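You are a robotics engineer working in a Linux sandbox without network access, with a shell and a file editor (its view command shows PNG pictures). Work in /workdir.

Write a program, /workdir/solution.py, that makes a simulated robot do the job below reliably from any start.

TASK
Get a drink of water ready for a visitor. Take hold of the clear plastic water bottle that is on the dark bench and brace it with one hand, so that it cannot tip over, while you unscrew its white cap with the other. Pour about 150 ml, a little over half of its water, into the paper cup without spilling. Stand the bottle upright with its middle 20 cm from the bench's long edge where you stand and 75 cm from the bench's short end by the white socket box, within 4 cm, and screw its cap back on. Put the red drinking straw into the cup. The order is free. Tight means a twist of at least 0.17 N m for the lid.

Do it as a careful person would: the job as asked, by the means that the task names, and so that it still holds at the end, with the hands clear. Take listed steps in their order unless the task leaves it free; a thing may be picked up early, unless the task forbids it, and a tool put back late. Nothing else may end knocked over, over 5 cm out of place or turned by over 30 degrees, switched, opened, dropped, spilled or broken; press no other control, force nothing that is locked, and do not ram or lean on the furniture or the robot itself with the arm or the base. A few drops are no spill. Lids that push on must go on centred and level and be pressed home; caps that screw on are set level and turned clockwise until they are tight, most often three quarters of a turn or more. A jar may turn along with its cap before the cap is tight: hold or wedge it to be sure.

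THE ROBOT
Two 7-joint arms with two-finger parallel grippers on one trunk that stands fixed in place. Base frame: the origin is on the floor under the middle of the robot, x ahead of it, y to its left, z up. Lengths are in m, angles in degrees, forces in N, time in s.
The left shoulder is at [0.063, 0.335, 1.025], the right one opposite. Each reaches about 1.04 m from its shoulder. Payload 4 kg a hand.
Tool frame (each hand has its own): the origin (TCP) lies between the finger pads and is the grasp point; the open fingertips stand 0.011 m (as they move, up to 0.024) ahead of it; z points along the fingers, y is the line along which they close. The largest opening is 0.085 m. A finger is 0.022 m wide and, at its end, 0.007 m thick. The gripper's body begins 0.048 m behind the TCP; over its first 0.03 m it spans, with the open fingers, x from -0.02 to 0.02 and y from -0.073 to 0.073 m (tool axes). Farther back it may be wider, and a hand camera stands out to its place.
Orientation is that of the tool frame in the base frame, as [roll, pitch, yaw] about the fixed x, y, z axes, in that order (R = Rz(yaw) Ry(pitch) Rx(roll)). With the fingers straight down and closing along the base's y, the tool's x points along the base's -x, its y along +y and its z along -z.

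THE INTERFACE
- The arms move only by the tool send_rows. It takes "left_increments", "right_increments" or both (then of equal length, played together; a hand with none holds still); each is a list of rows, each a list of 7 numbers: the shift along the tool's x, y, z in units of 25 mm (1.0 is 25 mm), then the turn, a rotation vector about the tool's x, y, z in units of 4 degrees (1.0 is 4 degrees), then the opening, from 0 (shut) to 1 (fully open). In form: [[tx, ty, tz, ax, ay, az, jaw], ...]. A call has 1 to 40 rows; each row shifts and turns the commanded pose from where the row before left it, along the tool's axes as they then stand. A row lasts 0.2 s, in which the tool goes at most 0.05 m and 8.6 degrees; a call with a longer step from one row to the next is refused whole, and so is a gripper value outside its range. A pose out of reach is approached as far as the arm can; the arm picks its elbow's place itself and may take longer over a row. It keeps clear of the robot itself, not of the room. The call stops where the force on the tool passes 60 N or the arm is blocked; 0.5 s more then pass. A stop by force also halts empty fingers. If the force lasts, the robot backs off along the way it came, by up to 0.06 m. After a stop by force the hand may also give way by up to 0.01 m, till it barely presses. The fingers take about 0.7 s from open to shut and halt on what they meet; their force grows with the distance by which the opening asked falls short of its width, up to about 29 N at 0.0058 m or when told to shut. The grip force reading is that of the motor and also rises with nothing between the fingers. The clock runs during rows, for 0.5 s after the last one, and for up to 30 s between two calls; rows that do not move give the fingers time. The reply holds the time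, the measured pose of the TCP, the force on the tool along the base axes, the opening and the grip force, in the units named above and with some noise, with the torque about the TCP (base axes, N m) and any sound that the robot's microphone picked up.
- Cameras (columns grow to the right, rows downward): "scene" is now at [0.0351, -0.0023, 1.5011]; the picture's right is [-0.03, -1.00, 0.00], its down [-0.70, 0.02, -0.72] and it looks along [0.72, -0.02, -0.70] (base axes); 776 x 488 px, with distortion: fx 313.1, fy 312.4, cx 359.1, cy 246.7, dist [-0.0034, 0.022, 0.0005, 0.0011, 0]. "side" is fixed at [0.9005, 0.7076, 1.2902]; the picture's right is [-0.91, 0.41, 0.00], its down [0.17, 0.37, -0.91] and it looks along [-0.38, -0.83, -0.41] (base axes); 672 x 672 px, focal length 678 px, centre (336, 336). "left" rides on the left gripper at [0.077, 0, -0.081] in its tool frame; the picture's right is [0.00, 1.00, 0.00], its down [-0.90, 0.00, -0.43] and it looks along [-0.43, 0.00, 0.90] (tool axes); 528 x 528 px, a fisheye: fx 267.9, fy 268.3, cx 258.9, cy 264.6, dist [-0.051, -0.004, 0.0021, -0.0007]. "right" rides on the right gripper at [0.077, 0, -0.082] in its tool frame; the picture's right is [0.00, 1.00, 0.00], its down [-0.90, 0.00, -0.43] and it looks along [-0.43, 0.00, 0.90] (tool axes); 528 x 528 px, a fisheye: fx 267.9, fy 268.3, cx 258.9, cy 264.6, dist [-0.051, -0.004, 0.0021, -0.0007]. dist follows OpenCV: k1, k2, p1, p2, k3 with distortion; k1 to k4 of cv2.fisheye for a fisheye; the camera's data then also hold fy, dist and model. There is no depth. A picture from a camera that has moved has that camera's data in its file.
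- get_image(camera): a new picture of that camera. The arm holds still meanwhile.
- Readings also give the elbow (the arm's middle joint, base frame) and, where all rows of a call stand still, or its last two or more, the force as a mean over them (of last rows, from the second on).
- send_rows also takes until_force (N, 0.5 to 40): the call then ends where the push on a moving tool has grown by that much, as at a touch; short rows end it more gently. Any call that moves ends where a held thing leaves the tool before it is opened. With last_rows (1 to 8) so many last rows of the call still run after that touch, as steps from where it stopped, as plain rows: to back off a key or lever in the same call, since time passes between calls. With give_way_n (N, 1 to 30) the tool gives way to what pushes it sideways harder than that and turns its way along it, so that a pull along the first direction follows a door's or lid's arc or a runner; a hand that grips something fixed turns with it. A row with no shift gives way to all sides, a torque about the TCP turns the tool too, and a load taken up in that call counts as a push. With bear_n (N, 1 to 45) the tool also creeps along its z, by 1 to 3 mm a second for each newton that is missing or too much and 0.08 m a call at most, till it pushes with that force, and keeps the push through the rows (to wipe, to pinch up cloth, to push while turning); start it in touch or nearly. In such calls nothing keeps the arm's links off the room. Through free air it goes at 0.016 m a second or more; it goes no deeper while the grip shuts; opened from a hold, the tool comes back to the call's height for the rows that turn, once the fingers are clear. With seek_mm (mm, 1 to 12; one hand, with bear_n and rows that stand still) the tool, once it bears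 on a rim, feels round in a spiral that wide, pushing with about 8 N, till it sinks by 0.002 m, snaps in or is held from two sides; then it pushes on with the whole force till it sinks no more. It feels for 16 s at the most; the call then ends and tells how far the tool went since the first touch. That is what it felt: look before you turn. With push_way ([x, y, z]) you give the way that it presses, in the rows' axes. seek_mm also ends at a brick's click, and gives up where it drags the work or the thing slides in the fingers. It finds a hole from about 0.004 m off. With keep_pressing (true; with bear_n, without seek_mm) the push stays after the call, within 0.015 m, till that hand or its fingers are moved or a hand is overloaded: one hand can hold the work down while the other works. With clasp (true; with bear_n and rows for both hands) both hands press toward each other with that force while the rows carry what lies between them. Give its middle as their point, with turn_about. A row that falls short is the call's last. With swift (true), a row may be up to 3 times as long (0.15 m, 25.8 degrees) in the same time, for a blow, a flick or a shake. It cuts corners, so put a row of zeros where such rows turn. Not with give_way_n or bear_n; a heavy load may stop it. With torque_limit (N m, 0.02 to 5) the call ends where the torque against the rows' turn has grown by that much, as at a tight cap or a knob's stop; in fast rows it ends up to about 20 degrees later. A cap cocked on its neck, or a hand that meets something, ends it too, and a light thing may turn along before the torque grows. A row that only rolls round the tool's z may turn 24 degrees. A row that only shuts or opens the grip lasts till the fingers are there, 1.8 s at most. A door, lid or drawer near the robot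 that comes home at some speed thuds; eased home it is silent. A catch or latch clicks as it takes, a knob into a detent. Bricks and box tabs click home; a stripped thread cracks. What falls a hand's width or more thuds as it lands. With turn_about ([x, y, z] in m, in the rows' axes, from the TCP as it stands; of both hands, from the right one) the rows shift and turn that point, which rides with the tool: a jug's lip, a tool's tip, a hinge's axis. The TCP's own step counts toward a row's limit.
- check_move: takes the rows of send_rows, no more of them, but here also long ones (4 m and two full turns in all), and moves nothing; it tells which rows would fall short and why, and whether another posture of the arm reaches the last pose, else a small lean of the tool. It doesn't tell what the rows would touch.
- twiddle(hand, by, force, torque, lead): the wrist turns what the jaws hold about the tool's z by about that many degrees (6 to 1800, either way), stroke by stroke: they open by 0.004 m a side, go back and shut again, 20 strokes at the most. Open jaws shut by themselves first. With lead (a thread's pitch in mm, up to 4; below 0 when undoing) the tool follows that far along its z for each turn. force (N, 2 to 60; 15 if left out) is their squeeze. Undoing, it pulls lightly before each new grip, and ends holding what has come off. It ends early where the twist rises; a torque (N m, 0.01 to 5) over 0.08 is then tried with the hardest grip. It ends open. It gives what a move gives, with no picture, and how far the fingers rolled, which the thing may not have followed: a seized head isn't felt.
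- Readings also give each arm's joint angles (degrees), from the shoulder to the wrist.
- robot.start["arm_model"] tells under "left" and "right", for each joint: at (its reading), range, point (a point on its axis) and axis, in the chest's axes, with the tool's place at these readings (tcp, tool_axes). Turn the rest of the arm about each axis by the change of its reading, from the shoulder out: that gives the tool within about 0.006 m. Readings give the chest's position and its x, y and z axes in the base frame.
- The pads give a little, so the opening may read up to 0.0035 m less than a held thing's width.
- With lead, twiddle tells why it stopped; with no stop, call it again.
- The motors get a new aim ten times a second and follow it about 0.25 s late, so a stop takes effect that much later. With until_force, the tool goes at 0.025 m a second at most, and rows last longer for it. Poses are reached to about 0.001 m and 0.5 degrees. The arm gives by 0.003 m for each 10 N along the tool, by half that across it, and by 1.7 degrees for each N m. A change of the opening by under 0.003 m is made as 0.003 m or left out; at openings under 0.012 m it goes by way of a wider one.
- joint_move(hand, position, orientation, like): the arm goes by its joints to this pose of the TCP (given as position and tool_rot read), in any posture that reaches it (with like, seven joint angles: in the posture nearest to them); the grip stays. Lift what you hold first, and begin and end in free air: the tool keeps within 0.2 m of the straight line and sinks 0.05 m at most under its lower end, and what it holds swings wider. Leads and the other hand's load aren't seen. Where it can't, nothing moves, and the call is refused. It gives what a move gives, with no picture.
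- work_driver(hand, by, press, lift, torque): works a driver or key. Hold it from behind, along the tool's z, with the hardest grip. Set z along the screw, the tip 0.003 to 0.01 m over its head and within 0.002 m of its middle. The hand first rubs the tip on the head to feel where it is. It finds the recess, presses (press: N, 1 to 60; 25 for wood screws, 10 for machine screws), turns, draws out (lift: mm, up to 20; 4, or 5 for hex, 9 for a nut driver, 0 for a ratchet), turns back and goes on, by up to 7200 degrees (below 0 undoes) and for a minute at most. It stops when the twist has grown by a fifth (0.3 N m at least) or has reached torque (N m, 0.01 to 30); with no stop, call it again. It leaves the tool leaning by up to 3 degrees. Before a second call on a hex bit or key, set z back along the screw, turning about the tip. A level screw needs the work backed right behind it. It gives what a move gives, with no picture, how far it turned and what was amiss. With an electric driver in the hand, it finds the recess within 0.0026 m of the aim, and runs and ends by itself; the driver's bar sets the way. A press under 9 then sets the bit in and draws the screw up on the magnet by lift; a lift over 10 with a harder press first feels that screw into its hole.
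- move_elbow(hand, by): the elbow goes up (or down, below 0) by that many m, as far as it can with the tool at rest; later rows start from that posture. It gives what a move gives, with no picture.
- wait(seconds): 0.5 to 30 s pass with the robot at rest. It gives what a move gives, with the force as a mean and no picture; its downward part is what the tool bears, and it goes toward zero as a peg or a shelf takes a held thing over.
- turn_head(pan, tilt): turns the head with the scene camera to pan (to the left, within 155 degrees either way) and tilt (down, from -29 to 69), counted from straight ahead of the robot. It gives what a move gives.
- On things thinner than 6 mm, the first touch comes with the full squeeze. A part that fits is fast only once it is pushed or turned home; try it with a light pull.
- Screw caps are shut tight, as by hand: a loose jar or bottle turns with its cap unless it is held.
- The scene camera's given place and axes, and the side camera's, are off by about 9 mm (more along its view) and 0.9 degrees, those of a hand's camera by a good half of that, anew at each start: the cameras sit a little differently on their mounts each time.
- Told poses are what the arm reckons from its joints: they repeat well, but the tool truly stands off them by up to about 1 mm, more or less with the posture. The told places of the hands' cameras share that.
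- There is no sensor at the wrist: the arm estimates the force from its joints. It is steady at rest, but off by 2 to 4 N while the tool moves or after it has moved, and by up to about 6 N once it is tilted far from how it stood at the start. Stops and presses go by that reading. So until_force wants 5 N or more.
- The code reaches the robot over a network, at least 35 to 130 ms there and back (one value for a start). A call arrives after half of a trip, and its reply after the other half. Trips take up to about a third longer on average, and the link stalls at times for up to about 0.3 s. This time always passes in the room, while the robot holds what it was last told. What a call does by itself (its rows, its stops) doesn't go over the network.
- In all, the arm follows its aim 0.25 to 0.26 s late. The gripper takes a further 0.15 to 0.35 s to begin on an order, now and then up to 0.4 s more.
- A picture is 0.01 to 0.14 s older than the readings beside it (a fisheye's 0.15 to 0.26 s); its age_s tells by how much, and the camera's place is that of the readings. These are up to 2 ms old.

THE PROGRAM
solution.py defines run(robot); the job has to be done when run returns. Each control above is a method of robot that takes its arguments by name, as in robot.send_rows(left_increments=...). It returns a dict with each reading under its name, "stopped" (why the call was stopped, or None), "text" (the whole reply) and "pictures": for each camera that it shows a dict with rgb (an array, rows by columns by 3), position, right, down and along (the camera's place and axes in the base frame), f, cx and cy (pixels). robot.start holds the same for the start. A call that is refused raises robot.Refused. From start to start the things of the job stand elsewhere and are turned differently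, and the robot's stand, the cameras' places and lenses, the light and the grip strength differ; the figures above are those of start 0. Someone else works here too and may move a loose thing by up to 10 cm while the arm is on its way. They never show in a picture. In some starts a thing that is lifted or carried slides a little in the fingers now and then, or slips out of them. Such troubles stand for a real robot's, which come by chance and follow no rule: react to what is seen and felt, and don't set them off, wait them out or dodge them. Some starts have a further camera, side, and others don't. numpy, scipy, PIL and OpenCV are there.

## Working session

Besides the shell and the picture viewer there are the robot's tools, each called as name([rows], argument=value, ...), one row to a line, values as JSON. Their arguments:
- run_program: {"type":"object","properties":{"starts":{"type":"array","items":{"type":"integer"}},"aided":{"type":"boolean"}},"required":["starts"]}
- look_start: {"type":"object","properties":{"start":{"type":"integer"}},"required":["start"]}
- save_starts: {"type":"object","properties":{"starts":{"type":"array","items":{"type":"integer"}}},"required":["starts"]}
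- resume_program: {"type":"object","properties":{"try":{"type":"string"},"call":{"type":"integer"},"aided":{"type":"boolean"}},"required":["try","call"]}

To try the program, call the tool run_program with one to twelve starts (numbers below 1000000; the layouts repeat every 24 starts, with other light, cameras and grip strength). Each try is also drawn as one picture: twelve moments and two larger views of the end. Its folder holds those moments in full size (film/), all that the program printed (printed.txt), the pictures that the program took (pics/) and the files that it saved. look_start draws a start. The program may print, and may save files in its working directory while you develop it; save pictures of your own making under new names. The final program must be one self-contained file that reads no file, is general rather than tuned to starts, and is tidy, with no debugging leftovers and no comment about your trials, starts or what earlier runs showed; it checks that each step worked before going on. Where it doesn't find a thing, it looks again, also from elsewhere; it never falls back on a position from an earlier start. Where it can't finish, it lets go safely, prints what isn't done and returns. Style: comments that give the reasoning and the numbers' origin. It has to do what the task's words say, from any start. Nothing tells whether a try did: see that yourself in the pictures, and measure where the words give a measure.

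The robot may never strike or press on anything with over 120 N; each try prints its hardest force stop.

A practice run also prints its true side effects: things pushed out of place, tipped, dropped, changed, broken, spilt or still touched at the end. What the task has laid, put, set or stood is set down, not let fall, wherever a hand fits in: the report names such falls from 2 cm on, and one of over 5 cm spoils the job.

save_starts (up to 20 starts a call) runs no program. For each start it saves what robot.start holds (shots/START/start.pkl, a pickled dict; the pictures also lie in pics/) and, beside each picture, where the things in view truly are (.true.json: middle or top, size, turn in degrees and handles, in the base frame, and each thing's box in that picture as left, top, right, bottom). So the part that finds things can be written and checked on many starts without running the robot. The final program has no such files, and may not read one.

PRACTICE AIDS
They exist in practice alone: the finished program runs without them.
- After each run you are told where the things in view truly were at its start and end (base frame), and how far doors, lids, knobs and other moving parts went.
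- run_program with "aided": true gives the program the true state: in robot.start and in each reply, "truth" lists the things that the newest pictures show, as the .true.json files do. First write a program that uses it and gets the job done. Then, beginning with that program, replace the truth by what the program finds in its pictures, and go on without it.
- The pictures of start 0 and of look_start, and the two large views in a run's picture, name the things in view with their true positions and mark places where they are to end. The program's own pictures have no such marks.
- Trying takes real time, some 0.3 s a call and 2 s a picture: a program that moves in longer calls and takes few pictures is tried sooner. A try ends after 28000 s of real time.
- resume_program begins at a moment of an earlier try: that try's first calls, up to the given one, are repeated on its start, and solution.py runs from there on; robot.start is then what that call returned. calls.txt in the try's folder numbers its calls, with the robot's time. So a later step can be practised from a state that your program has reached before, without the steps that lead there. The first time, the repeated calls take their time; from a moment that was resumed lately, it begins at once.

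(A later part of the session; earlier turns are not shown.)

run_program(starts=[2,3,4,5,6,7,8,9], aided=true)

```text
start 2: the program ran to its end; ended at 266 s after 137 calls; force stops 0; side effects: none; picture: runs/009_start2/film.png
truly, at the start (base frame, m): water bottle middle [0.816, -0.132, 0.89], turned 70.0 degrees; paper cup middle [0.798, -0.246, 0.846], turned 114.0 degrees; demo bench top [0.99, 0.09, 0.79], turned -90.0 degrees; drinking straw middle [0.71, 0.137, 0.793], turned 0.0 degrees
truly, at the end (base frame, m): water bottle middle [0.821, 0.161, 0.89], turned 136.0 degrees; paper cup middle [0.798, -0.246, 0.846], turned 114.0 degrees; demo bench top [0.99, 0.09, 0.79], turned -90.0 degrees; drinking straw middle [0.811, -0.275, 0.892], turned 47.0 degrees; lid middle [0.821, 0.161, 0.989], turned 47.0 degrees; hex key middle [0.92, -0.03, 0.792], turned -10.0 degrees; sponge middle [0.91, -0.37, 0.806]; button middle [0.997, -0.23, 0.811], slid to -0.0 (shut 0.0, open 0.002); locating pin middle [0.948, 0.053, 0.845], turned -90.0 degrees; locating pin middle [0.948, 0.071, 0.845], turned -90.0 degrees
truly, parts that move: button slides from 0 (shut) to 2 (open) mm: -0 at the start, -0 to -0 on the way, -0 at the end; kitchen scale tare button slides from 0 (shut) to 2 (open) mm: -0 at the start, -0 to -0 on the way, -0 at the end; turntable plate turns from 0 (shut) to 360 (open) degrees: 0 at the start, 0 to 0 on the way, 0 at the end
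 F [0.0, -0.5, -0.2] w 0.0253 0.0 
   pic 52 left strawat tle[0.821, 0.161, 0.89]/136.0/0 cup[0.798, -0.246, 0.846]/114.0/0 raw[0.71, 0.137, 0.793]/0.0/90 lid[0.821, 0.161, 0.989]/47.0/0
   247.7 send_ro l [0.7072, 0.0882, 0.819] q [27, 67, -1, 36, 18, 79, 58] F [-1.1, 0.3, -0.1] w 0.0253 0.3 stopped in row 6 (left hand): the force on the tool changed by as much as was asked; the commanded pose now lies on the row's line, as far along as the tool got
   248.9 send_ro l [0.7073, 0.0882, 0.819] q [27, 67, -1, 36, 18, 79, 58] F [-0.5, 0.1, -1.1] w 0.0053 4.9 
   pic 53 left strawgrip tle[0.821, 0.161, 0.89]/136.0/0 cup[0.798, -0.246, 0.846]/114.0/0 raw[0.71, 0.137, 0.793]/0.0/90 lid[0.821, 0.161, 0.989]/47.0/0
   250.6 send_ro l [0.6869, 0.0889, 0.849] q [28, 62, -2, 42, 18, 79, 57] F [0.7, -0.1, -0.9] w 0.0053 4.7 
   pic 54 left strawlift tle[0.821, 0.161, 0.89]/136.0/0 cup[0.798, -0.246, 0.846]/114.0/0 raw[0.689, 0.138, 0.823]/0.0/90 lid[0.821, 0.161, 0.989]/47.0/0
   253.7 send_ro l [0.5881, 0.0893, 1.1157] q [32, 43, -2, 32, 18, 108, 60] F [-0.3, -0.4, -1.2] w 0.0053 4.9 
   pic 55 left strawup tle[0.821, 0.161, 0.89]/136.0/0 cup[0.798, -0.246, 0.846]/114.0/0 raw[0.591, 0.138, 1.09]/0.0/90 lid[0.821, 0.161, 0.989]/47.0/0
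   257.9 send_ro l [0.7808, -0.2317, 1.1199] q [37, 49, -2, 60, -11, -4, 12] F [0.8, 1.5, -1.1] w 0.0053 4.9 
   pic 56 left strawover tle[0.821, 0.161, 0.89]/136.0/0 cup[0.798, -0.246, 0.846]/114.0/0 raw[0.8, -0.246, 1.069]/45.0/0 lid[0.821, 0.161, 0.989]/47.0/0
   pic 57 scene strawover tle[0.821, 0.161, 0.89]/136.0/0 cup[0.798, -0.246, 0.846]/114.0/0 raw[0.8, -0.246, 1.069]/45.0/0 lid[0.821, 0.161, 0.989]/47.0/0
   261.1 send_ro l [0.7798, -0.2336, 0.9647] q [34, 61, -9, 67, -5, -22, 12] F [0.6, 2.0, -0.7] w 0.0053 4.4 
   pic 58 left strawin tle[0.821, 0.161, 0.89]/136.0/0 cup[0.798, -0.246, 0.846]/114.0/0 raw[0.799, -0.246, 0.914]/45.0/1
   262.5 send_ro l [0.7796, -0.2337, 0.9644] q [34, 61, -9, 67, -5, -22, 12] F [1.2, 2.0, -0.5] w 0.04 0.2 
   pic 59 left strawfree tle[0.821, 0.161, 0.89]/136.0/0 cup[0.798, -0.246, 0.846]/114.0/0 raw[0.811, -0.275, 0.892]/47.0/31
   264.4 send_ro l [0.726, -0.192, 1.0025] q [32, 50, -10, 84, -5, -28, 11] F [1.1, 1.0, -0.9] w 0.04 0.1 
   266.0 send_ro l [0.7026, -0.1745, 1.1099] q [33, 38, -8, 85, -8, -18, 12] F [-0.7, 1.4, -1.7] w 0.04 0.0 
   pic 60 left strawdone tle[0.821, 0.161, 0.89]/136.0/0 cup[0.798, -0.246, 0.846]/114.0/0 raw[0.811, -0.275, 0.892]/47.0/31 lid[0.821, 0.161, 0.989]/47.0/0

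start 3: the program ran to its end; ended at 254 s after 135 calls; force stops 0; side effects: none; picture: runs/009_start3/film.png
truly, at the start (base frame, m): water bottle middle [0.876, -0.09, 0.89], turned 39.0 degrees; paper cup middle [0.727, -0.3, 0.846], turned -119.0 degrees; demo bench top [1.04, 0.14, 0.79], turned -90.0 degrees; drinking straw middle [0.76, 0.187, 0.793], turned 0.0 degrees
truly, at the end (base frame, m): water bottle middle [0.87, 0.211, 0.89], turned 50.0 degrees; paper cup middle [0.727, -0.3, 0.846], turned -119.0 degrees; demo bench top [1.04, 0.14, 0.79], turned -90.0 degrees; drinking straw middle [0.708, -0.275, 0.892], turned -147.0 degrees
truly, parts that move: button slides from 0 (shut) to 2 (open) mm: -0 at the start, -0 to -0 on the way, -0 at the end; turntable plate turns from 0 (shut) to 360 (open) degrees: 0 at the start, 0 to 0 on the way, 0 at the end; kitchen scale tare button slides from 0 (shut) to 2 (open) mm: -0 at the start, -0 to -0 on the way, -0 at the end
.211, 0.989]/-39.0/0
   232.9 send_ro l [0.7605, 0.2395, 0.8287] q [-3, 69, 1, 33, -27, 81, -82] F [-0.1, -1.6, -0.1] w 0.0255 0.1 
   pic 52 left strawat tle[0.87, 0.211, 0.89]/50.0/0 cup[0.727, -0.3, 0.846]/-119.0/0 raw[0.76, 0.187, 0.793]/0.0/90 lid[0.87, 0.211, 0.989]/-39.0/0
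   235.2 send_ro l [0.7595, 0.2399, 0.8159] q [-3, 70, 1, 33, -27, 80, -80] F [-0.4, -1.3, 1.9] w 0.0252 0.1 stopped in row 7 (left hand): the force on the tool changed by as much as was asked; the commanded pose now lies on the row's line, as far along as the tool got
   236.3 send_ro l [0.7596, 0.2398, 0.8162] q [-3, 70, 1, 33, -27, 80, -80] F [-0.2, -1.5, 1.0] w 0.0052 3.4 
   pic 53 left strawgrip tle[0.87, 0.211, 0.89]/50.0/0 cup[0.727, -0.3, 0.846]/-119.0/0 raw[0.76, 0.187, 0.793]/0.0/90 lid[0.87, 0.211, 0.989]/-39.0/0
   237.8 send_ro l [0.7392, 0.2392, 0.8465] q [-3, 64, 1, 42, -26, 78, -80] F [0.7, -0.8, -0.3] w 0.0052 2.5 
   pic 54 left strawlift tle[0.87, 0.211, 0.89]/50.0/0 cup[0.727, -0.3, 0.846]/-119.0/0 raw[0.739, 0.187, 0.823]/0.0/90 lid[0.87, 0.211, 0.989]/-39.0/0
   240.8 send_ro l [0.6414, 0.2383, 1.1152] q [-4, 40, 1, 40, -26, 100, -90] F [0.4, -1.1, -1.8] w 0.0052 3.2 
   pic 55 left strawup tle[0.87, 0.211, 0.89]/50.0/0 cup[0.727, -0.3, 0.846]/-119.0/0 raw[0.642, 0.186, 1.092]/1.0/90 lid[0.87, 0.211, 0.989]/-39.0/0
   246.4 send_ro l [0.7098, -0.2847, 1.1229] q [39, 47, -12, 54, 27, 15, -19] F [0.2, -1.3, -1.4] w 0.0052 3.8 
   pic 56 left strawover tle[0.87, 0.211, 0.89]/50.0/0 cup[0.727, -0.3, 0.846]/-119.0/0 raw[0.727, -0.301, 1.07]/-133.0/180
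   pic 57 scene strawover tle[0.87, 0.211, 0.89]/50.0/0 cup[0.727, -0.3, 0.846]/-119.0/0 raw[0.727, -0.301, 1.07]/-133.0/180
   249.4 send_ro l [0.7101, -0.2849, 0.9688] q [46, 55, 6, 66, 22, -7, -26] F [1.3, -1.7, 0.8] w 0.0052 3.8 
   pic 58 left strawin tle[0.87, 0.211, 0.89]/50.0/0 cup[0.727, -0.3, 0.846]/-119.0/0 raw[0.727, -0.301, 0.916]/-133.0/179
   250.8 send_ro l [0.71, -0.2848, 0.9689] q [46, 55, 6, 66, 22, -7, -26] F [1.4, -1.6, 0.9] w 0.04 0.2 
   pic 59 left strawfree tle[0.87, 0.211, 0.89]/50.0/0 cup[0.727, -0.3, 0.846]/-119.0/0 raw[0.732, -0.292, 0.907]/-133.0/174
   252.6 send_ro l [0.6644, -0.2415, 1.0186] q [48, 44, 8, 81, 20, -11, -25] F [0.9, -1.7, -0.8] w 0.04 0.0 
   254.3 send_ro l [0.6451, -0.2225, 1.1316] q [41, 34, -4, 78, 24, 4, -23] F [1.0, -0.6, -0.3] w 0.04 0.0 
   pic 60 left strawdone tle[0.87, 0.211, 0.89]/50.0/0 cup[0.727, -0.3, 0.846]/-119.0/0 raw[0.708, -0.275, 0.892]/-147.0/150

start 4: the program ran to its end; ended at 256 s after 135 calls; force stops 0; side effects: none; picture: runs/009_start4/film.png
truly, at the start (base frame, m): water bottle middle [0.816, 0.084, 0.89], turned 113.0 degrees; paper cup middle [0.765, -0.273, 0.846], turned -148.0 degrees; demo bench top [0.99, 0.14, 0.79], turned -90.0 degrees; drinking straw middle [0.71, 0.187, 0.793], turned 0.0 degrees; lid middle [0.816, 0.084, 0.988], turned 113.0 degrees
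truly, at the end (base frame, m): water bottle middle [0.821, 0.209, 0.89], turned 109.0 degrees; paper cup middle [0.765, -0.273, 0.846], turned -148.0 degrees; demo bench top [0.99, 0.14, 0.79], turned -90.0 degrees; drinking straw middle [0.742, -0.251, 0.892], turned 50.0 degrees; sponge middle [0.91, -0.32, 0.806]; small checkered flag middle [0.934, -0.477, 0.937], turned 90.0 degrees; flag cloth middle [0.976, -0.458, 0.968], its own corners [[0.935, -0.473, 0.949], [1.009, -0.435, 0.889], [1.016, -0.523, 0.94], [0.938, -0.47, 1.05]], 37% lying open; button middle [0.997, -0.18, 0.811], slid to -0.0 (shut 0.0, open 0.002); lid middle [0.821, 0.209, 0.988], turned 27.0 degrees
truly, parts that move: kitchen scale tare button slides from 0 (shut) to 2 (open) mm: -0 at the start, -0 to -0 on the way, -0 at the end; button slides from 0 (shut) to 2 (open) mm: -0 at the start, -0 to -0 on the way, -0 at the end; turntable plate turns from 0 (shut) to 360 (open) degrees: 0 at the start, 0 to 0 on the way, 0 at the end
.7099, 0.139, 0.8276] q [22, 69, -1, 29, 14, 87, 66] F [-0.3, 1.0, 3.1] w 0.0252 0.1 
   pic 52 left strawat tle[0.821, 0.209, 0.89]/109.0/0 cup[0.765, -0.273, 0.846]/-148.0/0 raw[0.71, 0.187, 0.793]/0.0/90 lid[0.821, 0.209, 0.988]/27.0/0
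   237.4 send_ro l [0.71, 0.1391, 0.8163] q [22, 70, -1, 30, 14, 86, 66] F [-1.5, 1.9, 3.7] w 0.0252 0.1 stopped in row 7 (left hand): the force on the tool changed by as much as was asked; the commanded pose now lies on the row's line, as far along as the tool got
   238.7 send_ro l [0.7101, 0.139, 0.8167] q [22, 70, -1, 30, 14, 86, 66] F [-1.0, 1.3, 3.2] w 0.0057 2.5 
   pic 53 left strawgrip tle[0.821, 0.209, 0.89]/109.0/0 cup[0.765, -0.273, 0.846]/-148.0/0 raw[0.71, 0.187, 0.793]/0.0/90 lid[0.821, 0.209, 0.988]/27.0/0
   240.2 send_ro l [0.6897, 0.1385, 0.8461] q [23, 64, -1, 38, 15, 84, 64] F [-0.1, 1.2, 0.3] w 0.0057 2.3 
   pic 54 left strawlift tle[0.821, 0.209, 0.89]/109.0/0 cup[0.765, -0.273, 0.846]/-148.0/0 raw[0.69, 0.187, 0.823]/0.0/90 lid[0.821, 0.209, 0.988]/27.0/0
   243.5 send_ro l [0.5904, 0.1404, 1.1158] q [26, 44, -1, 30, 15, 112, 68] F [-1.0, 1.5, 1.0] w 0.0057 3.2 
   pic 55 left strawup tle[0.821, 0.209, 0.89]/109.0/0 cup[0.765, -0.273, 0.846]/-148.0/0 raw[0.59, 0.189, 1.091]/0.0/88 lid[0.821, 0.209, 0.988]/27.0/0
   248.1 send_ro l [0.7472, -0.2591, 1.1188] q [38, 48, -5, 62, -15, -5, 18] F [-0.2, -0.5, 1.7] w 0.0057 3.0 
   pic 56 left strawover tle[0.821, 0.209, 0.89]/109.0/0 cup[0.765, -0.273, 0.846]/-148.0/0 raw[0.766, -0.276, 1.07]/49.0/2
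   pic 57 scene strawover tle[0.821, 0.209, 0.89]/109.0/0 cup[0.765, -0.273, 0.846]/-148.0/0 raw[0.766, -0.275, 1.07]/49.0/2
   251.1 send_ro l [0.7488, -0.259, 0.965] q [34, 60, -14, 69, -8, -24, 19] F [0.0, -0.5, 2.5] w 0.0057 3.0 
   pic 58 left strawin tle[0.821, 0.209, 0.89]/109.0/0 cup[0.765, -0.273, 0.846]/-148.0/0 raw[0.767, -0.275, 0.916]/50.0/2
   252.6 send_ro l [0.749, -0.2589, 0.9649] q [34, 60, -14, 69, -8, -24, 19] F [0.2, -0.5, 2.6] w 0.0399 0.1 
   pic 59 left strawfree tle[0.821, 0.209, 0.89]/109.0/0 cup[0.765, -0.273, 0.846]/-148.0/0 raw[0.743, -0.252, 0.901]/49.0/20
   254.5 send_ro l [0.6971, -0.2147, 1.0027] q [32, 50, -15, 86, -8, -30, 18] F [-0.4, -1.5, 1.6] w 0.0399 0.0 
   256.1 send_ro l [0.674, -0.197, 1.1102] q [33, 37, -12, 87, -13, -19, 19] F [-0.5, 0.5, 1.0] w 0.0399 0.0 
   pic 60 left strawdone tle[0.821, 0.209, 0.89]/109.0/0 cup[0.765, -0.273, 0.846]/-148.0/0 raw[0.742, -0.251, 0.892]/50.0/31 lid[0.821, 0.209, 0.988]/27.0/0

start 5: the program ran to its end; ended at 267 s after 135 calls; force stops 0; side effects: straw broken; picture: runs/009_start5/film.png
truly, at the start (base frame, m): water bottle middle [0.745, -0.005, 0.89], turned 124.0 degrees; paper cup middle [0.661, -0.302, 0.846], turned 152.0 degrees; demo bench top [0.99, 0.14, 0.79], turned -90.0 degrees; drinking straw middle [0.71, 0.187, 0.793], turned 0.0 degrees; lid middle [0.745, -0.005, 0.988], turned 124.0 degrees
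truly, at the end (base frame, m): water bottle middle [0.822, 0.21, 0.89], turned 138.0 degrees; paper cup middle [0.661, -0.302, 0.846], turned 152.0 degrees; demo bench top [0.99, 0.14, 0.79], turned -90.0 degrees; drinking straw middle [0.671, -0.332, 0.89], turned 40.0 degrees
truly, parts that move: button slides from 0 (shut) to 2 (open) mm: -0 at the start, -0 to -0 on the way, -0 at the end; turntable plate turns from 0 (shut) to 360 (open) degrees: 0 at the start, 0 to 0 on the way, 0 at the end; kitchen scale tare button slides from 0 (shut) to 2 (open) mm: -0 at the start, -0 to -0 on the way, -0 at the end
 0.21, 0.989]/-114.0/0
   246.4 send_ro l [0.7098, 0.1393, 0.8261] q [22, 70, 0, 29, 14, 88, 66] F [-0.3, 0.2, 1.5] w 0.0253 0.0 
   pic 52 left strawat tle[0.822, 0.21, 0.89]/138.0/0 cup[0.661, -0.302, 0.846]/152.0/0 raw[0.71, 0.187, 0.793]/0.0/90 lid[0.822, 0.21, 0.989]/-114.0/0
   248.4 send_ro l [0.7099, 0.1389, 0.8148] q [22, 70, 0, 30, 14, 86, 66] F [-0.4, 0.9, 2.6] w 0.0253 0.0 stopped in row 6 (left hand): the force on the tool changed by as much as was asked; the commanded pose now lies on the row's line, as far along as the tool got
   249.9 send_ro l [0.71, 0.1378, 0.815] q [22, 70, 0, 30, 14, 86, 66] F [0.1, 2.0, 0.2] w 0.0025 37.0 
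   pic 53 left strawgrip tle[0.822, 0.21, 0.89]/138.0/0 cup[0.661, -0.302, 0.846]/152.0/0 raw[0.71, 0.187, 0.794]/0.0/90 lid[0.822, 0.21, 0.989]/-114.0/0
   251.4 send_ro l [0.6898, 0.138, 0.8454] q [23, 64, -1, 38, 14, 84, 64] F [-1.6, 2.3, -3.5] w 0.0029 37.0 
   pic 54 left strawlift tle[0.822, 0.21, 0.89]/138.0/0 cup[0.661, -0.302, 0.846]/152.0/0 raw[0.69, 0.187, 0.824]/0.0/90 lid[0.822, 0.21, 0.989]/-114.0/0
   254.4 send_ro l [0.5898, 0.1392, 1.1151] q [26, 44, -1, 30, 15, 112, 68] F [0.4, 1.1, -1.9] w 0.0025 36.4 
   pic 55 left strawup tle[0.822, 0.21, 0.89]/138.0/0 cup[0.661, -0.302, 0.846]/152.0/0 raw[0.59, 0.188, 1.094]/0.0/90 lid[0.822, 0.21, 0.989]/-114.0/0
   258.8 send_ro l [0.6452, -0.2862, 1.1177] q [41, 41, -10, 77, -18, -13, 24] F [-1.0, 5.7, -0.2] w 0.0029 37.1 
   pic 56 left strawover tle[0.822, 0.21, 0.89]/138.0/0 cup[0.661, -0.302, 0.846]/152.0/0 raw[0.661, -0.301, 1.07]/43.0/1
   pic 57 scene strawover tle[0.822, 0.21, 0.89]/138.0/0 cup[0.661, -0.302, 0.846]/152.0/0 raw[0.661, -0.302, 1.07]/43.0/1
   262.0 send_ro l [0.646, -0.2858, 0.9638] q [35, 56, -20, 83, -7, -34, 22] F [-0.9, 5.9, 1.8] w 0.0029 37.1 
   pic 58 left strawin tle[0.822, 0.21, 0.89]/138.0/0 cup[0.661, -0.302, 0.846]/152.0/0 raw[0.662, -0.302, 0.916]/43.0/0
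   263.5 send_ro l [0.646, -0.2857, 0.9643] q [35, 56, -20, 83, -7, -33, 22] F [-0.4, 5.9, 0.7] w 0.0401 0.1 
   pic 59 left strawfree tle[0.822, 0.21, 0.89]/138.0/0 cup[0.661, -0.302, 0.846]/152.0/0 raw[0.671, -0.332, 0.89]/40.0/31
   265.4 send_ro l [0.599, -0.2371, 1.003] q [33, 46, -21, 98, -8, -38, 20] F [0.3, 4.0, -1.0] w 0.0401 0.1 
   266.9 send_ro l [0.5792, -0.2161, 1.1104] q [32, 32, -20, 99, -13, -25, 21] F [0.9, 2.8, -1.2] w 0.0401 0.2 
   pic 60 left strawdone tle[0.822, 0.21, 0.89]/138.0/0 cup[0.661, -0.302, 0.846]/152.0/0 raw[0.671, -0.332, 0.89]/40.0/31

start 6: the program ran to its end; ended at 258 s after 135 calls; force stops 0; side effects: straw broken; picture: runs/009_start6/film.png
truly, at the start (base frame, m): water bottle middle [0.835, -0.051, 0.89], turned 26.0 degrees; paper cup middle [0.886, -0.216, 0.846], turned -136.0 degrees; demo bench top [1.04, 0.09, 0.79], turned -90.0 degrees; drinking straw middle [0.76, 0.137, 0.793], turned 0.0 degrees
truly, at the end (base frame, m): water bottle middle [0.871, 0.161, 0.89], turned 31.0 degrees; paper cup middle [0.886, -0.216, 0.846], turned -136.0 degrees; demo bench top [1.04, 0.09, 0.79], turned -90.0 degrees; drinking straw middle [0.859, -0.199, 0.889], turned -124.0 degrees; lid middle [0.871, 0.161, 0.989], turned -59.0 degrees; hex key middle [0.97, -0.03, 0.792], turned -10.0 degrees; locating pin middle [0.998, 0.053, 0.845], turned -90.0 degrees; locating pin middle [0.998, 0.071, 0.845], turned -90.0 degrees; sponge middle [0.96, -0.37, 0.806]; locating pin middle [0.998, 0.089, 0.845], turned -90.0 degrees; pin block middle [0.98, 0.08, 0.803], turned -90.0 degrees; locating pin middle [0.998, 0.107, 0.845], turned -90.0 degrees
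truly, parts that move: button slides from 0 (shut) to 2 (open) mm: -0 at the start, -0 to -0 on the way, -0 at the end; turntable plate turns from 0 (shut) to 360 (open) degrees: 0 at the start, 0 to 0 on the way, 0 at the end; kitchen scale tare button slides from 0 (shut) to 2 (open) mm: -0 at the start, -0 to -0 on the way, -0 at the end
6, -0.216, 0.846]/-136.0/0 raw[0.76, 0.137, 0.793]/0.0/90 lid[0.871, 0.161, 0.989]/-59.0/0
   237.7 send_ro l [0.7604, 0.1904, 0.8164] q [1, 70, 1, 34, -26, 77, -85] F [-2.2, 0.8, 1.9] w 0.0256 0.5 stopped in row 6 (left hand): the force on the tool changed by as much as was asked; the commanded pose now lies on the row's line, as far along as the tool got
   239.1 send_ro l [0.7604, 0.1903, 0.8165] q [1, 70, 1, 34, -26, 78, -84] F [-2.3, 0.5, 2.9] w 0.0024 21.9 
   pic 53 left strawgrip tle[0.871, 0.161, 0.89]/31.0/0 cup[0.886, -0.216, 0.846]/-136.0/0 raw[0.76, 0.137, 0.793]/-1.0/90 lid[0.871, 0.161, 0.989]/-59.0/0
   240.6 send_ro l [0.7401, 0.1893, 0.8462] q [1, 64, 1, 42, -26, 76, -84] F [-0.8, -0.1, -0.1] w 0.0024 21.8 
   pic 54 left strawlift tle[0.871, 0.161, 0.89]/31.0/0 cup[0.886, -0.216, 0.846]/-136.0/0 raw[0.739, 0.137, 0.823]/-1.0/90 lid[0.871, 0.161, 0.989]/-59.0/0
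   243.8 send_ro l [0.6398, 0.1904, 1.116] q [1, 40, 1, 41, -26, 98, -94] F [-0.2, 0.3, -0.1] w 0.0024 21.0 
   pic 55 left strawup tle[0.871, 0.161, 0.89]/31.0/0 cup[0.886, -0.216, 0.846]/-136.0/0 raw[0.64, 0.137, 1.092]/0.0/90 lid[0.871, 0.161, 0.989]/-59.0/0
   249.6 send_ro l [0.833, -0.18, 1.1163] q [35, 51, 5, 57, 33, -3, -36] F [-2.1, 2.5, 3.7] w 0.0024 21.6 
   pic 56 left strawover tle[0.871, 0.161, 0.89]/31.0/0 cup[0.886, -0.216, 0.846]/-136.0/0 raw[0.86, -0.197, 1.068]/-122.0/170 lid[0.871, 0.161, 0.989]/-59.0/0
   pic 57 scene strawover tle[0.871, 0.161, 0.89]/31.0/0 cup[0.886, -0.216, 0.846]/-136.0/0 raw[0.86, -0.197, 1.068]/-122.0/170 lid[0.871, 0.161, 0.989]/-59.0/0
   252.8 send_ro l [0.8506, -0.1933, 0.9629] q [42, 65, 22, 57, 20, -18, -38] F [-1.5, 1.8, 3.3] w 0.0024 21.4 
   pic 58 left strawin tle[0.871, 0.161, 0.89]/31.0/0 cup[0.886, -0.216, 0.846]/-136.0/0 raw[0.877, -0.211, 0.914]/-123.0/170 lid[0.871, 0.161, 0.989]/-59.0/0
   254.3 send_ro l [0.8503, -0.1935, 0.9625] q [42, 65, 22, 57, 20, -18, -38] F [-1.5, 1.9, 3.5] w 0.04 0.0 
   pic 59 left strawfree tle[0.871, 0.161, 0.89]/31.0/0 cup[0.886, -0.216, 0.846]/-136.0/0 raw[0.857, -0.198, 0.893]/-124.0/152 lid[0.871, 0.161, 0.989]/-59.0/0
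   256.1 send_ro l [0.7936, -0.1557, 1.0007] q [46, 54, 25, 76, 17, -26, -34] F [-1.3, 1.4, 3.2] w 0.04 0.0 
   257.7 send_ro l [0.7701, -0.14, 1.1081] q [43, 42, 18, 78, 25, -16, -35] F [-1.1, 2.5, 2.2] w 0.04 0.1 
   pic 60 left strawdone tle[0.871, 0.161, 0.89]/31.0/0 cup[0.886, -0.216, 0.846]/-136.0/0 raw[0.859, -0.199, 0.889]/-124.0/148 lid[0.871, 0.161, 0.989]/-59.0/0

start 7: the program ran to its end; ended at 278 s after 140 calls; force stops 0; side effects: straw broken; picture: runs/009_start7/film.png
truly, at the start (base frame, m): water bottle middle [0.928, -0.161, 0.89], turned -47.0 degrees; paper cup middle [0.891, -0.303, 0.846], turned 3.0 degrees; demo bench top [1.04, 0.04, 0.79], turned -90.0 degrees; drinking straw middle [0.76, 0.087, 0.793], turned 0.0 degrees
truly, at the end (base frame, m): water bottle middle [0.829, 0.046, 0.89], turned -23.0 degrees; paper cup middle [0.891, -0.303, 0.846], turned 3.0 degrees; demo bench top [1.04, 0.04, 0.79], turned -90.0 degrees; drinking straw middle [0.865, -0.285, 0.89], turned -30.0 degrees; hex key middle [0.97, -0.08, 0.792], turned -10.0 degrees; sponge middle [0.96, -0.42, 0.806]; locating pin middle [0.998, 0.003, 0.845], turned -90.0 degrees; locating pin middle [0.998, 0.021, 0.845], turned -90.0 degrees; pin block middle [0.98, 0.03, 0.803], turned -90.0 degrees; locating pin middle [0.998, 0.039, 0.845], turned -90.0 degrees; small checkered flag middle [0.984, -0.577, 0.937], turned 90.0 degrees; flag cloth middle [1.026, -0.558, 0.968], its own corners [[0.985, -0.573, 0.949], [1.06, -0.535, 0.889], [1.067, -0.623, 0.94], [0.988, -0.57, 1.05]], 37% lying open; locating pin middle [0.998, 0.057, 0.845], turned -90.0 degrees
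truly, parts that move: kitchen scale tare button slides from 0 (shut) to 2 (open) mm: -0 at the start, -0 to -0 on the way, -0 at the end; button slides from 0 (shut) to 2 (open) mm: -0 at the start, -0 to -0 on the way, -0 at the end; turntable plate turns from 0 (shut) to 360 (open) degrees: 0 at the start, 0 to 0 on the way, 0 at the end
0.0247 0.1 
   pic 51 left strawat tle[0.829, 0.046, 0.89]/-23.0/0 cup[0.891, -0.303, 0.846]/3.0/0 raw[0.768, 0.087, 0.793]/178.0/90 lid[0.741, 0.2, 0.796]/-54.0/180
   255.6 send_ro l [0.7671, 0.1352, 0.8178] q [10, 66, 2, 38, -17, 69, -91] F [0.7, 1.0, 1.7] w 0.0247 0.2 stopped in row 6 (left hand): the force on the tool changed by as much as was asked; the commanded pose now lies on the row's line, as far along as the tool got
   257.0 send_ro l [0.767, 0.1352, 0.8179] q [10, 66, 2, 40, -17, 67, -91] F [0.4, 0.8, 0.7] w 0.0029 34.4 
   pic 52 left strawgrip tle[0.829, 0.046, 0.89]/-23.0/0 cup[0.891, -0.303, 0.846]/3.0/0 raw[0.768, 0.088, 0.793]/159.0/90 lid[0.741, 0.2, 0.796]/-54.0/180
   258.6 send_ro l [0.7477, 0.1348, 0.8482] q [10, 60, 2, 46, -17, 66, -91] F [1.2, -0.7, -2.6] w 0.0029 34.5 
   pic 53 left strawlift tle[0.829, 0.046, 0.89]/-23.0/0 cup[0.891, -0.303, 0.846]/3.0/0 raw[0.748, 0.088, 0.824]/157.0/90 lid[0.741, 0.2, 0.796]/-54.0/180
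   261.7 send_ro l [0.6475, 0.1362, 1.1147] q [12, 39, 3, 41, -16, 93, -99] F [1.1, 0.7, 0.0] w 0.0029 34.9 
   pic 54 left strawup tle[0.829, 0.046, 0.89]/-23.0/0 cup[0.891, -0.303, 0.846]/3.0/0 raw[0.648, 0.089, 1.091]/176.0/90 lid[0.741, 0.2, 0.796]/-54.0/180
   267.3 send_ro l [0.8404, -0.2648, 1.1125] q [51, 65, 44, 45, 36, -17, -74] F [2.1, 2.2, 0.4] w 0.0029 34.7 
   269.3 move_el l [0.841, -0.2647, 1.1124] q [44, 62, 22, 44, 25, -12, -43] F [2.6, 2.5, 1.6] w 0.0029 34.5 
   pic 55 left strawover tle[0.829, 0.046, 0.89]/-23.0/0 cup[0.891, -0.303, 0.846]/3.0/0 raw[0.866, -0.285, 1.07]/-30.0/170
   pic 56 scene strawover tle[0.829, 0.046, 0.89]/-23.0/0 cup[0.891, -0.303, 0.846]/3.0/0 raw[0.866, -0.285, 1.07]/-30.0/170
   272.6 send_ro l [0.8581, -0.2769, 0.9576] q [46, 79, 33, 39, 3, -21, -35] F [2.9, 2.5, 1.4] w 0.0029 34.7 
   pic 57 left strawin tle[0.829, 0.046, 0.89]/-23.0/0 cup[0.891, -0.303, 0.846]/3.0/0 raw[0.883, -0.297, 0.916]/-30.0/170
   274.0 send_ro l [0.8579, -0.2772, 0.9581] q [46, 79, 33, 39, 3, -21, -35] F [3.1, 2.7, 0.7] w 0.04 0.0 
   pic 58 left strawfree tle[0.829, 0.046, 0.89]/-23.0/0 cup[0.891, -0.303, 0.846]/3.0/0 raw[0.865, -0.285, 0.89]/-30.0/149
   275.9 send_ro l [0.8025, -0.2359, 0.9846] q [52, 68, 34, 65, 4, -34, -34] F [3.6, 0.9, 0.5] w 0.04 0.1 
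   277.7 send_ro l [0.7796, -0.2173, 1.087] q [53, 55, 33, 72, 12, -30, -37] F [2.9, 2.2, 0.7] w 0.04 0.0 
   pic 59 left strawdone tle[0.829, 0.046, 0.89]/-23.0/0 cup[0.891, -0.303, 0.846]/3.0/0 raw[0.865, -0.285, 0.89]/-30.0/149

start 8: the program ran to its end; ended at 266 s after 136 calls; force stops 0; side effects: something was spilt; picture: runs/009_start8/film.png
truly, at the start (base frame, m): water bottle middle [0.637, 0.039, 0.89], turned 71.0 degrees; paper cup middle [0.693, -0.074, 0.846], turned 175.0 degrees; demo bench top [0.99, 0.09, 0.79], turned -90.0 degrees; drinking straw middle [0.71, 0.137, 0.793], turned 0.0 degrees; lid middle [0.637, 0.039, 0.988], turned 71.0 degrees
truly, at the end (base frame, m): water bottle middle [0.82, 0.162, 0.89], turned 136.0 degrees; paper cup middle [0.693, -0.074, 0.846], turned 175.0 degrees; demo bench top [0.99, 0.09, 0.79], turned -90.0 degrees; drinking straw middle [0.666, -0.057, 0.892], turned -114.0 degrees; lid middle [0.82, 0.162, 0.989], turned 23.0 degrees
truly, parts that move: kitchen scale tare button slides from 0 (shut) to 2 (open) mm: -0 at the start, -0 to -0 on the way, -0 at the end; button slides from 0 (shut) to 2 (open) mm: -0 at the start, -0 to -0 on the way, -0 at the end
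, 0.162, 0.89]/136.0/0 cup[0.693, -0.074, 0.846]/175.0/0 raw[0.71, 0.137, 0.793]/0.0/90 lid[0.82, 0.162, 0.989]/23.0/0
   246.4 send_ro l [0.7098, 0.1895, 0.816] q [1, 60, 0, 56, -28, 66, -79] F [-0.1, -0.3, 1.6] w 0.0251 0.2 stopped in row 6 (left hand): the force on the tool changed by as much as was asked; the commanded pose now lies on the row's line, as far along as the tool got
   247.6 send_ro l [0.7098, 0.1895, 0.8163] q [1, 60, 0, 56, -28, 66, -79] F [0.2, 0.1, 2.0] w 0.0056 2.7 
   pic 53 left strawgrip tle[0.82, 0.162, 0.89]/136.0/0 cup[0.693, -0.074, 0.846]/175.0/0 raw[0.71, 0.137, 0.793]/0.0/90 lid[0.82, 0.162, 0.989]/23.0/0
   249.2 send_ro l [0.6895, 0.1892, 0.846] q [1, 55, 0, 61, -28, 66, -79] F [-0.6, 0.1, 0.6] w 0.0056 2.5 
   pic 54 left strawlift tle[0.82, 0.162, 0.89]/136.0/0 cup[0.693, -0.074, 0.846]/175.0/0 raw[0.69, 0.137, 0.823]/0.0/90 lid[0.82, 0.162, 0.989]/23.0/0
   252.3 send_ro l [0.5905, 0.1889, 1.1162] q [2, 31, 2, 57, -26, 91, -91] F [-0.2, -1.2, 0.9] w 0.0056 2.5 
   pic 55 left strawup tle[0.82, 0.162, 0.89]/136.0/0 cup[0.693, -0.074, 0.846]/175.0/0 raw[0.59, 0.137, 1.093]/0.0/90 lid[0.82, 0.162, 0.989]/23.0/0
   257.8 send_ro l [0.6739, -0.0622, 1.1238] q [37, 24, 7, 95, 37, -4, -39] F [2.8, 2.8, -1.1] w 0.0056 3.0 
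   pic 56 left strawover tle[0.82, 0.162, 0.89]/136.0/0 cup[0.693, -0.074, 0.846]/175.0/0 raw[0.693, -0.075, 1.072]/-122.0/180 lid[0.82, 0.162, 0.989]/23.0/0
   pic 57 scene strawover tle[0.82, 0.162, 0.89]/136.0/0 cup[0.693, -0.074, 0.846]/175.0/0 raw[0.693, -0.075, 1.072]/-122.0/180 lid[0.82, 0.162, 0.989]/23.0/0
   260.9 send_ro l [0.6748, -0.0622, 0.9689] q [50, 41, 27, 106, 19, -32, -30] F [3.0, 3.0, 0.9] w 0.0056 2.5 
   pic 58 left strawin tle[0.82, 0.162, 0.89]/136.0/0 cup[0.693, -0.074, 0.846]/175.0/0 raw[0.695, -0.075, 0.917]/-122.0/180 lid[0.82, 0.162, 0.989]/23.0/0
   262.2 send_ro l [0.6748, -0.0623, 0.9689] q [50, 41, 26, 106, 19, -32, -30] F [3.0, 3.0, 0.9] w 0.04 0.2 
   pic 59 left strawfree tle[0.82, 0.162, 0.89]/136.0/0 cup[0.693, -0.074, 0.846]/175.0/0 raw[0.684, -0.081, 0.907]/-122.0/174 lid[0.82, 0.162, 0.989]/23.0/0
   264.1 send_ro l [0.6207, -0.0277, 1.0191] q [53, 29, 29, 116, 20, -30, -28] F [3.4, 1.2, 0.4] w 0.04 0.0 
   265.7 send_ro l [0.5985, -0.0136, 1.132] q [49, 13, 20, 111, 30, -10, -32] F [3.0, 2.4, -0.1] w 0.04 0.0 
   pic 60 left strawdone tle[0.82, 0.162, 0.89]/136.0/0 cup[0.693, -0.074, 0.846]/175.0/0 raw[0.666, -0.057, 0.892]/-114.0/149 lid[0.82, 0.162, 0.989]/23.0/0

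start 9: the program ran to its end; ended at 259 s after 135 calls; force stops 0; side effects: none; picture: runs/009_start9/film.png
truly, at the start (base frame, m): water bottle middle [0.684, 0.033, 0.89], turned 89.0 degrees; paper cup middle [0.902, -0.117, 0.846], turned -163.0 degrees; demo bench top [1.04, 0.14, 0.79], turned -90.0 degrees; drinking straw middle [0.76, 0.187, 0.793], turned 0.0 degrees; lid middle [0.684, 0.033, 0.988], turned 89.0 degrees
truly, at the end (base frame, m): water bottle middle [0.871, 0.213, 0.89], turned 89.0 degrees; paper cup middle [0.902, -0.117, 0.846], turned -163.0 degrees; demo bench top [1.04, 0.14, 0.79], turned -90.0 degrees; drinking straw middle [0.911, -0.087, 0.892], turned -121.0 degrees; lid middle [0.871, 0.213, 0.989], turned -162.0 degrees; hex key middle [0.97, 0.02, 0.792], turned -10.0 degrees; locating pin middle [0.998, 0.103, 0.845], turned -90.0 degrees; locating pin middle [0.998, 0.121, 0.845], turned -90.0 degrees; locating pin middle [0.998, 0.139, 0.845], turned -90.0 degrees; pin block middle [0.98, 0.13, 0.803], turned -90.0 degrees; button middle [1.047, -0.18, 0.811], slid to -0.0 (shut 0.0, open 0.002); locating pin middle [0.998, 0.157, 0.845], turned -90.0 degrees; sponge middle [0.96, -0.32, 0.806]
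truly, parts that move: button slides from 0 (shut) to 2 (open) mm: -0 at the start, -0 to -0 on the way, -0 at the end; turntable plate turns from 0 (shut) to 360 (open) degrees: 0 at the start, 0 to 0 on the way, 0 at the end; kitchen scale tare button slides from 0 (shut) to 2 (open) mm: -0 at the start, -0 to -0 on the way, -0 at the end
46]/-163.0/0 raw[0.76, 0.187, 0.793]/0.0/90 lid[0.871, 0.213, 0.989]/-162.0/0
   241.0 send_ro l [0.7603, 0.2396, 0.8164] q [-3, 70, 2, 33, -28, 80, -80] F [0.8, -0.5, 2.3] w 0.0251 0.2 stopped in row 7 (left hand): the force on the tool changed by as much as was asked; the commanded pose now lies on the row's line, as far along as the tool got
   242.1 send_ro l [0.7602, 0.2396, 0.8167] q [-3, 70, 2, 33, -28, 80, -80] F [0.6, -1.4, 1.1] w 0.0053 3.9 
   pic 53 left strawgrip tle[0.871, 0.213, 0.89]/89.0/0 cup[0.902, -0.117, 0.846]/-163.0/0 raw[0.76, 0.187, 0.793]/0.0/90 lid[0.871, 0.213, 0.989]/-162.0/0
   243.5 send_ro l [0.7401, 0.2392, 0.8464] q [-3, 64, 2, 42, -27, 78, -79] F [-0.2, -1.7, -1.1] w 0.0053 4.1 
   pic 54 left strawlift tle[0.871, 0.213, 0.89]/89.0/0 cup[0.902, -0.117, 0.846]/-163.0/0 raw[0.74, 0.187, 0.823]/0.0/90 lid[0.871, 0.213, 0.989]/-162.0/0
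   246.5 send_ro l [0.641, 0.2403, 1.1166] q [-4, 40, 2, 41, -27, 100, -90] F [0.5, -1.8, -0.7] w 0.0053 3.6 
   pic 55 left strawup tle[0.871, 0.213, 0.89]/89.0/0 cup[0.902, -0.117, 0.846]/-163.0/0 raw[0.641, 0.188, 1.093]/0.0/90 lid[0.871, 0.213, 0.989]/-162.0/0
   251.7 send_ro l [0.8833, -0.1059, 1.1221] q [25, 54, -8, 40, 14, 22, -8] F [1.0, -1.8, -3.5] w 0.0053 4.3 
   pic 56 left strawover tle[0.871, 0.213, 0.89]/89.0/0 cup[0.902, -0.117, 0.846]/-163.0/0 raw[0.904, -0.117, 1.07]/-118.0/180 lid[0.871, 0.213, 0.989]/-162.0/0
   pic 57 scene strawover tle[0.871, 0.213, 0.89]/89.0/0 cup[0.902, -0.117, 0.846]/-163.0/0 raw[0.904, -0.117, 1.07]/-118.0/180 lid[0.871, 0.213, 0.989]/-162.0/0
   254.6 send_ro l [0.8821, -0.1068, 0.9695] q [28, 60, 0, 55, 13, 0, -14] F [0.8, -1.3, -1.5] w 0.0053 3.9 
   pic 58 left strawin tle[0.871, 0.213, 0.89]/89.0/0 cup[0.902, -0.117, 0.846]/-163.0/0 raw[0.903, -0.118, 0.917]/-118.0/180 lid[0.871, 0.213, 0.989]/-162.0/0
   255.8 send_ro l [0.8821, -0.1067, 0.9692] q [27, 60, -1, 55, 14, 0, -13] F [0.2, -3.5, -3.7] w 0.0399 0.2 
   pic 59 left strawfree tle[0.871, 0.213, 0.89]/89.0/0 cup[0.902, -0.117, 0.846]/-163.0/0 raw[0.908, -0.108, 0.907]/-118.0/174 lid[0.871, 0.213, 0.989]/-162.0/0
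   257.6 send_ro l [0.8253, -0.0768, 1.0189] q [28, 48, 1, 72, 13, -5, -13] F [1.6, -2.6, -2.9] w 0.0399 0.0 
   259.1 send_ro l [0.8015, -0.0635, 1.1322] q [25, 38, -5, 69, 14, 8, -11] F [1.6, -2.4, -2.9] w 0.0399 0.0 
   pic 60 left strawdone tle[0.871, 0.213, 0.89]/89.0/0 cup[0.902, -0.117, 0.846]/-163.0/0 raw[0.911, -0.087, 0.892]/-121.0/149 lid[0.871, 0.213, 0.989]/-162.0/0
```

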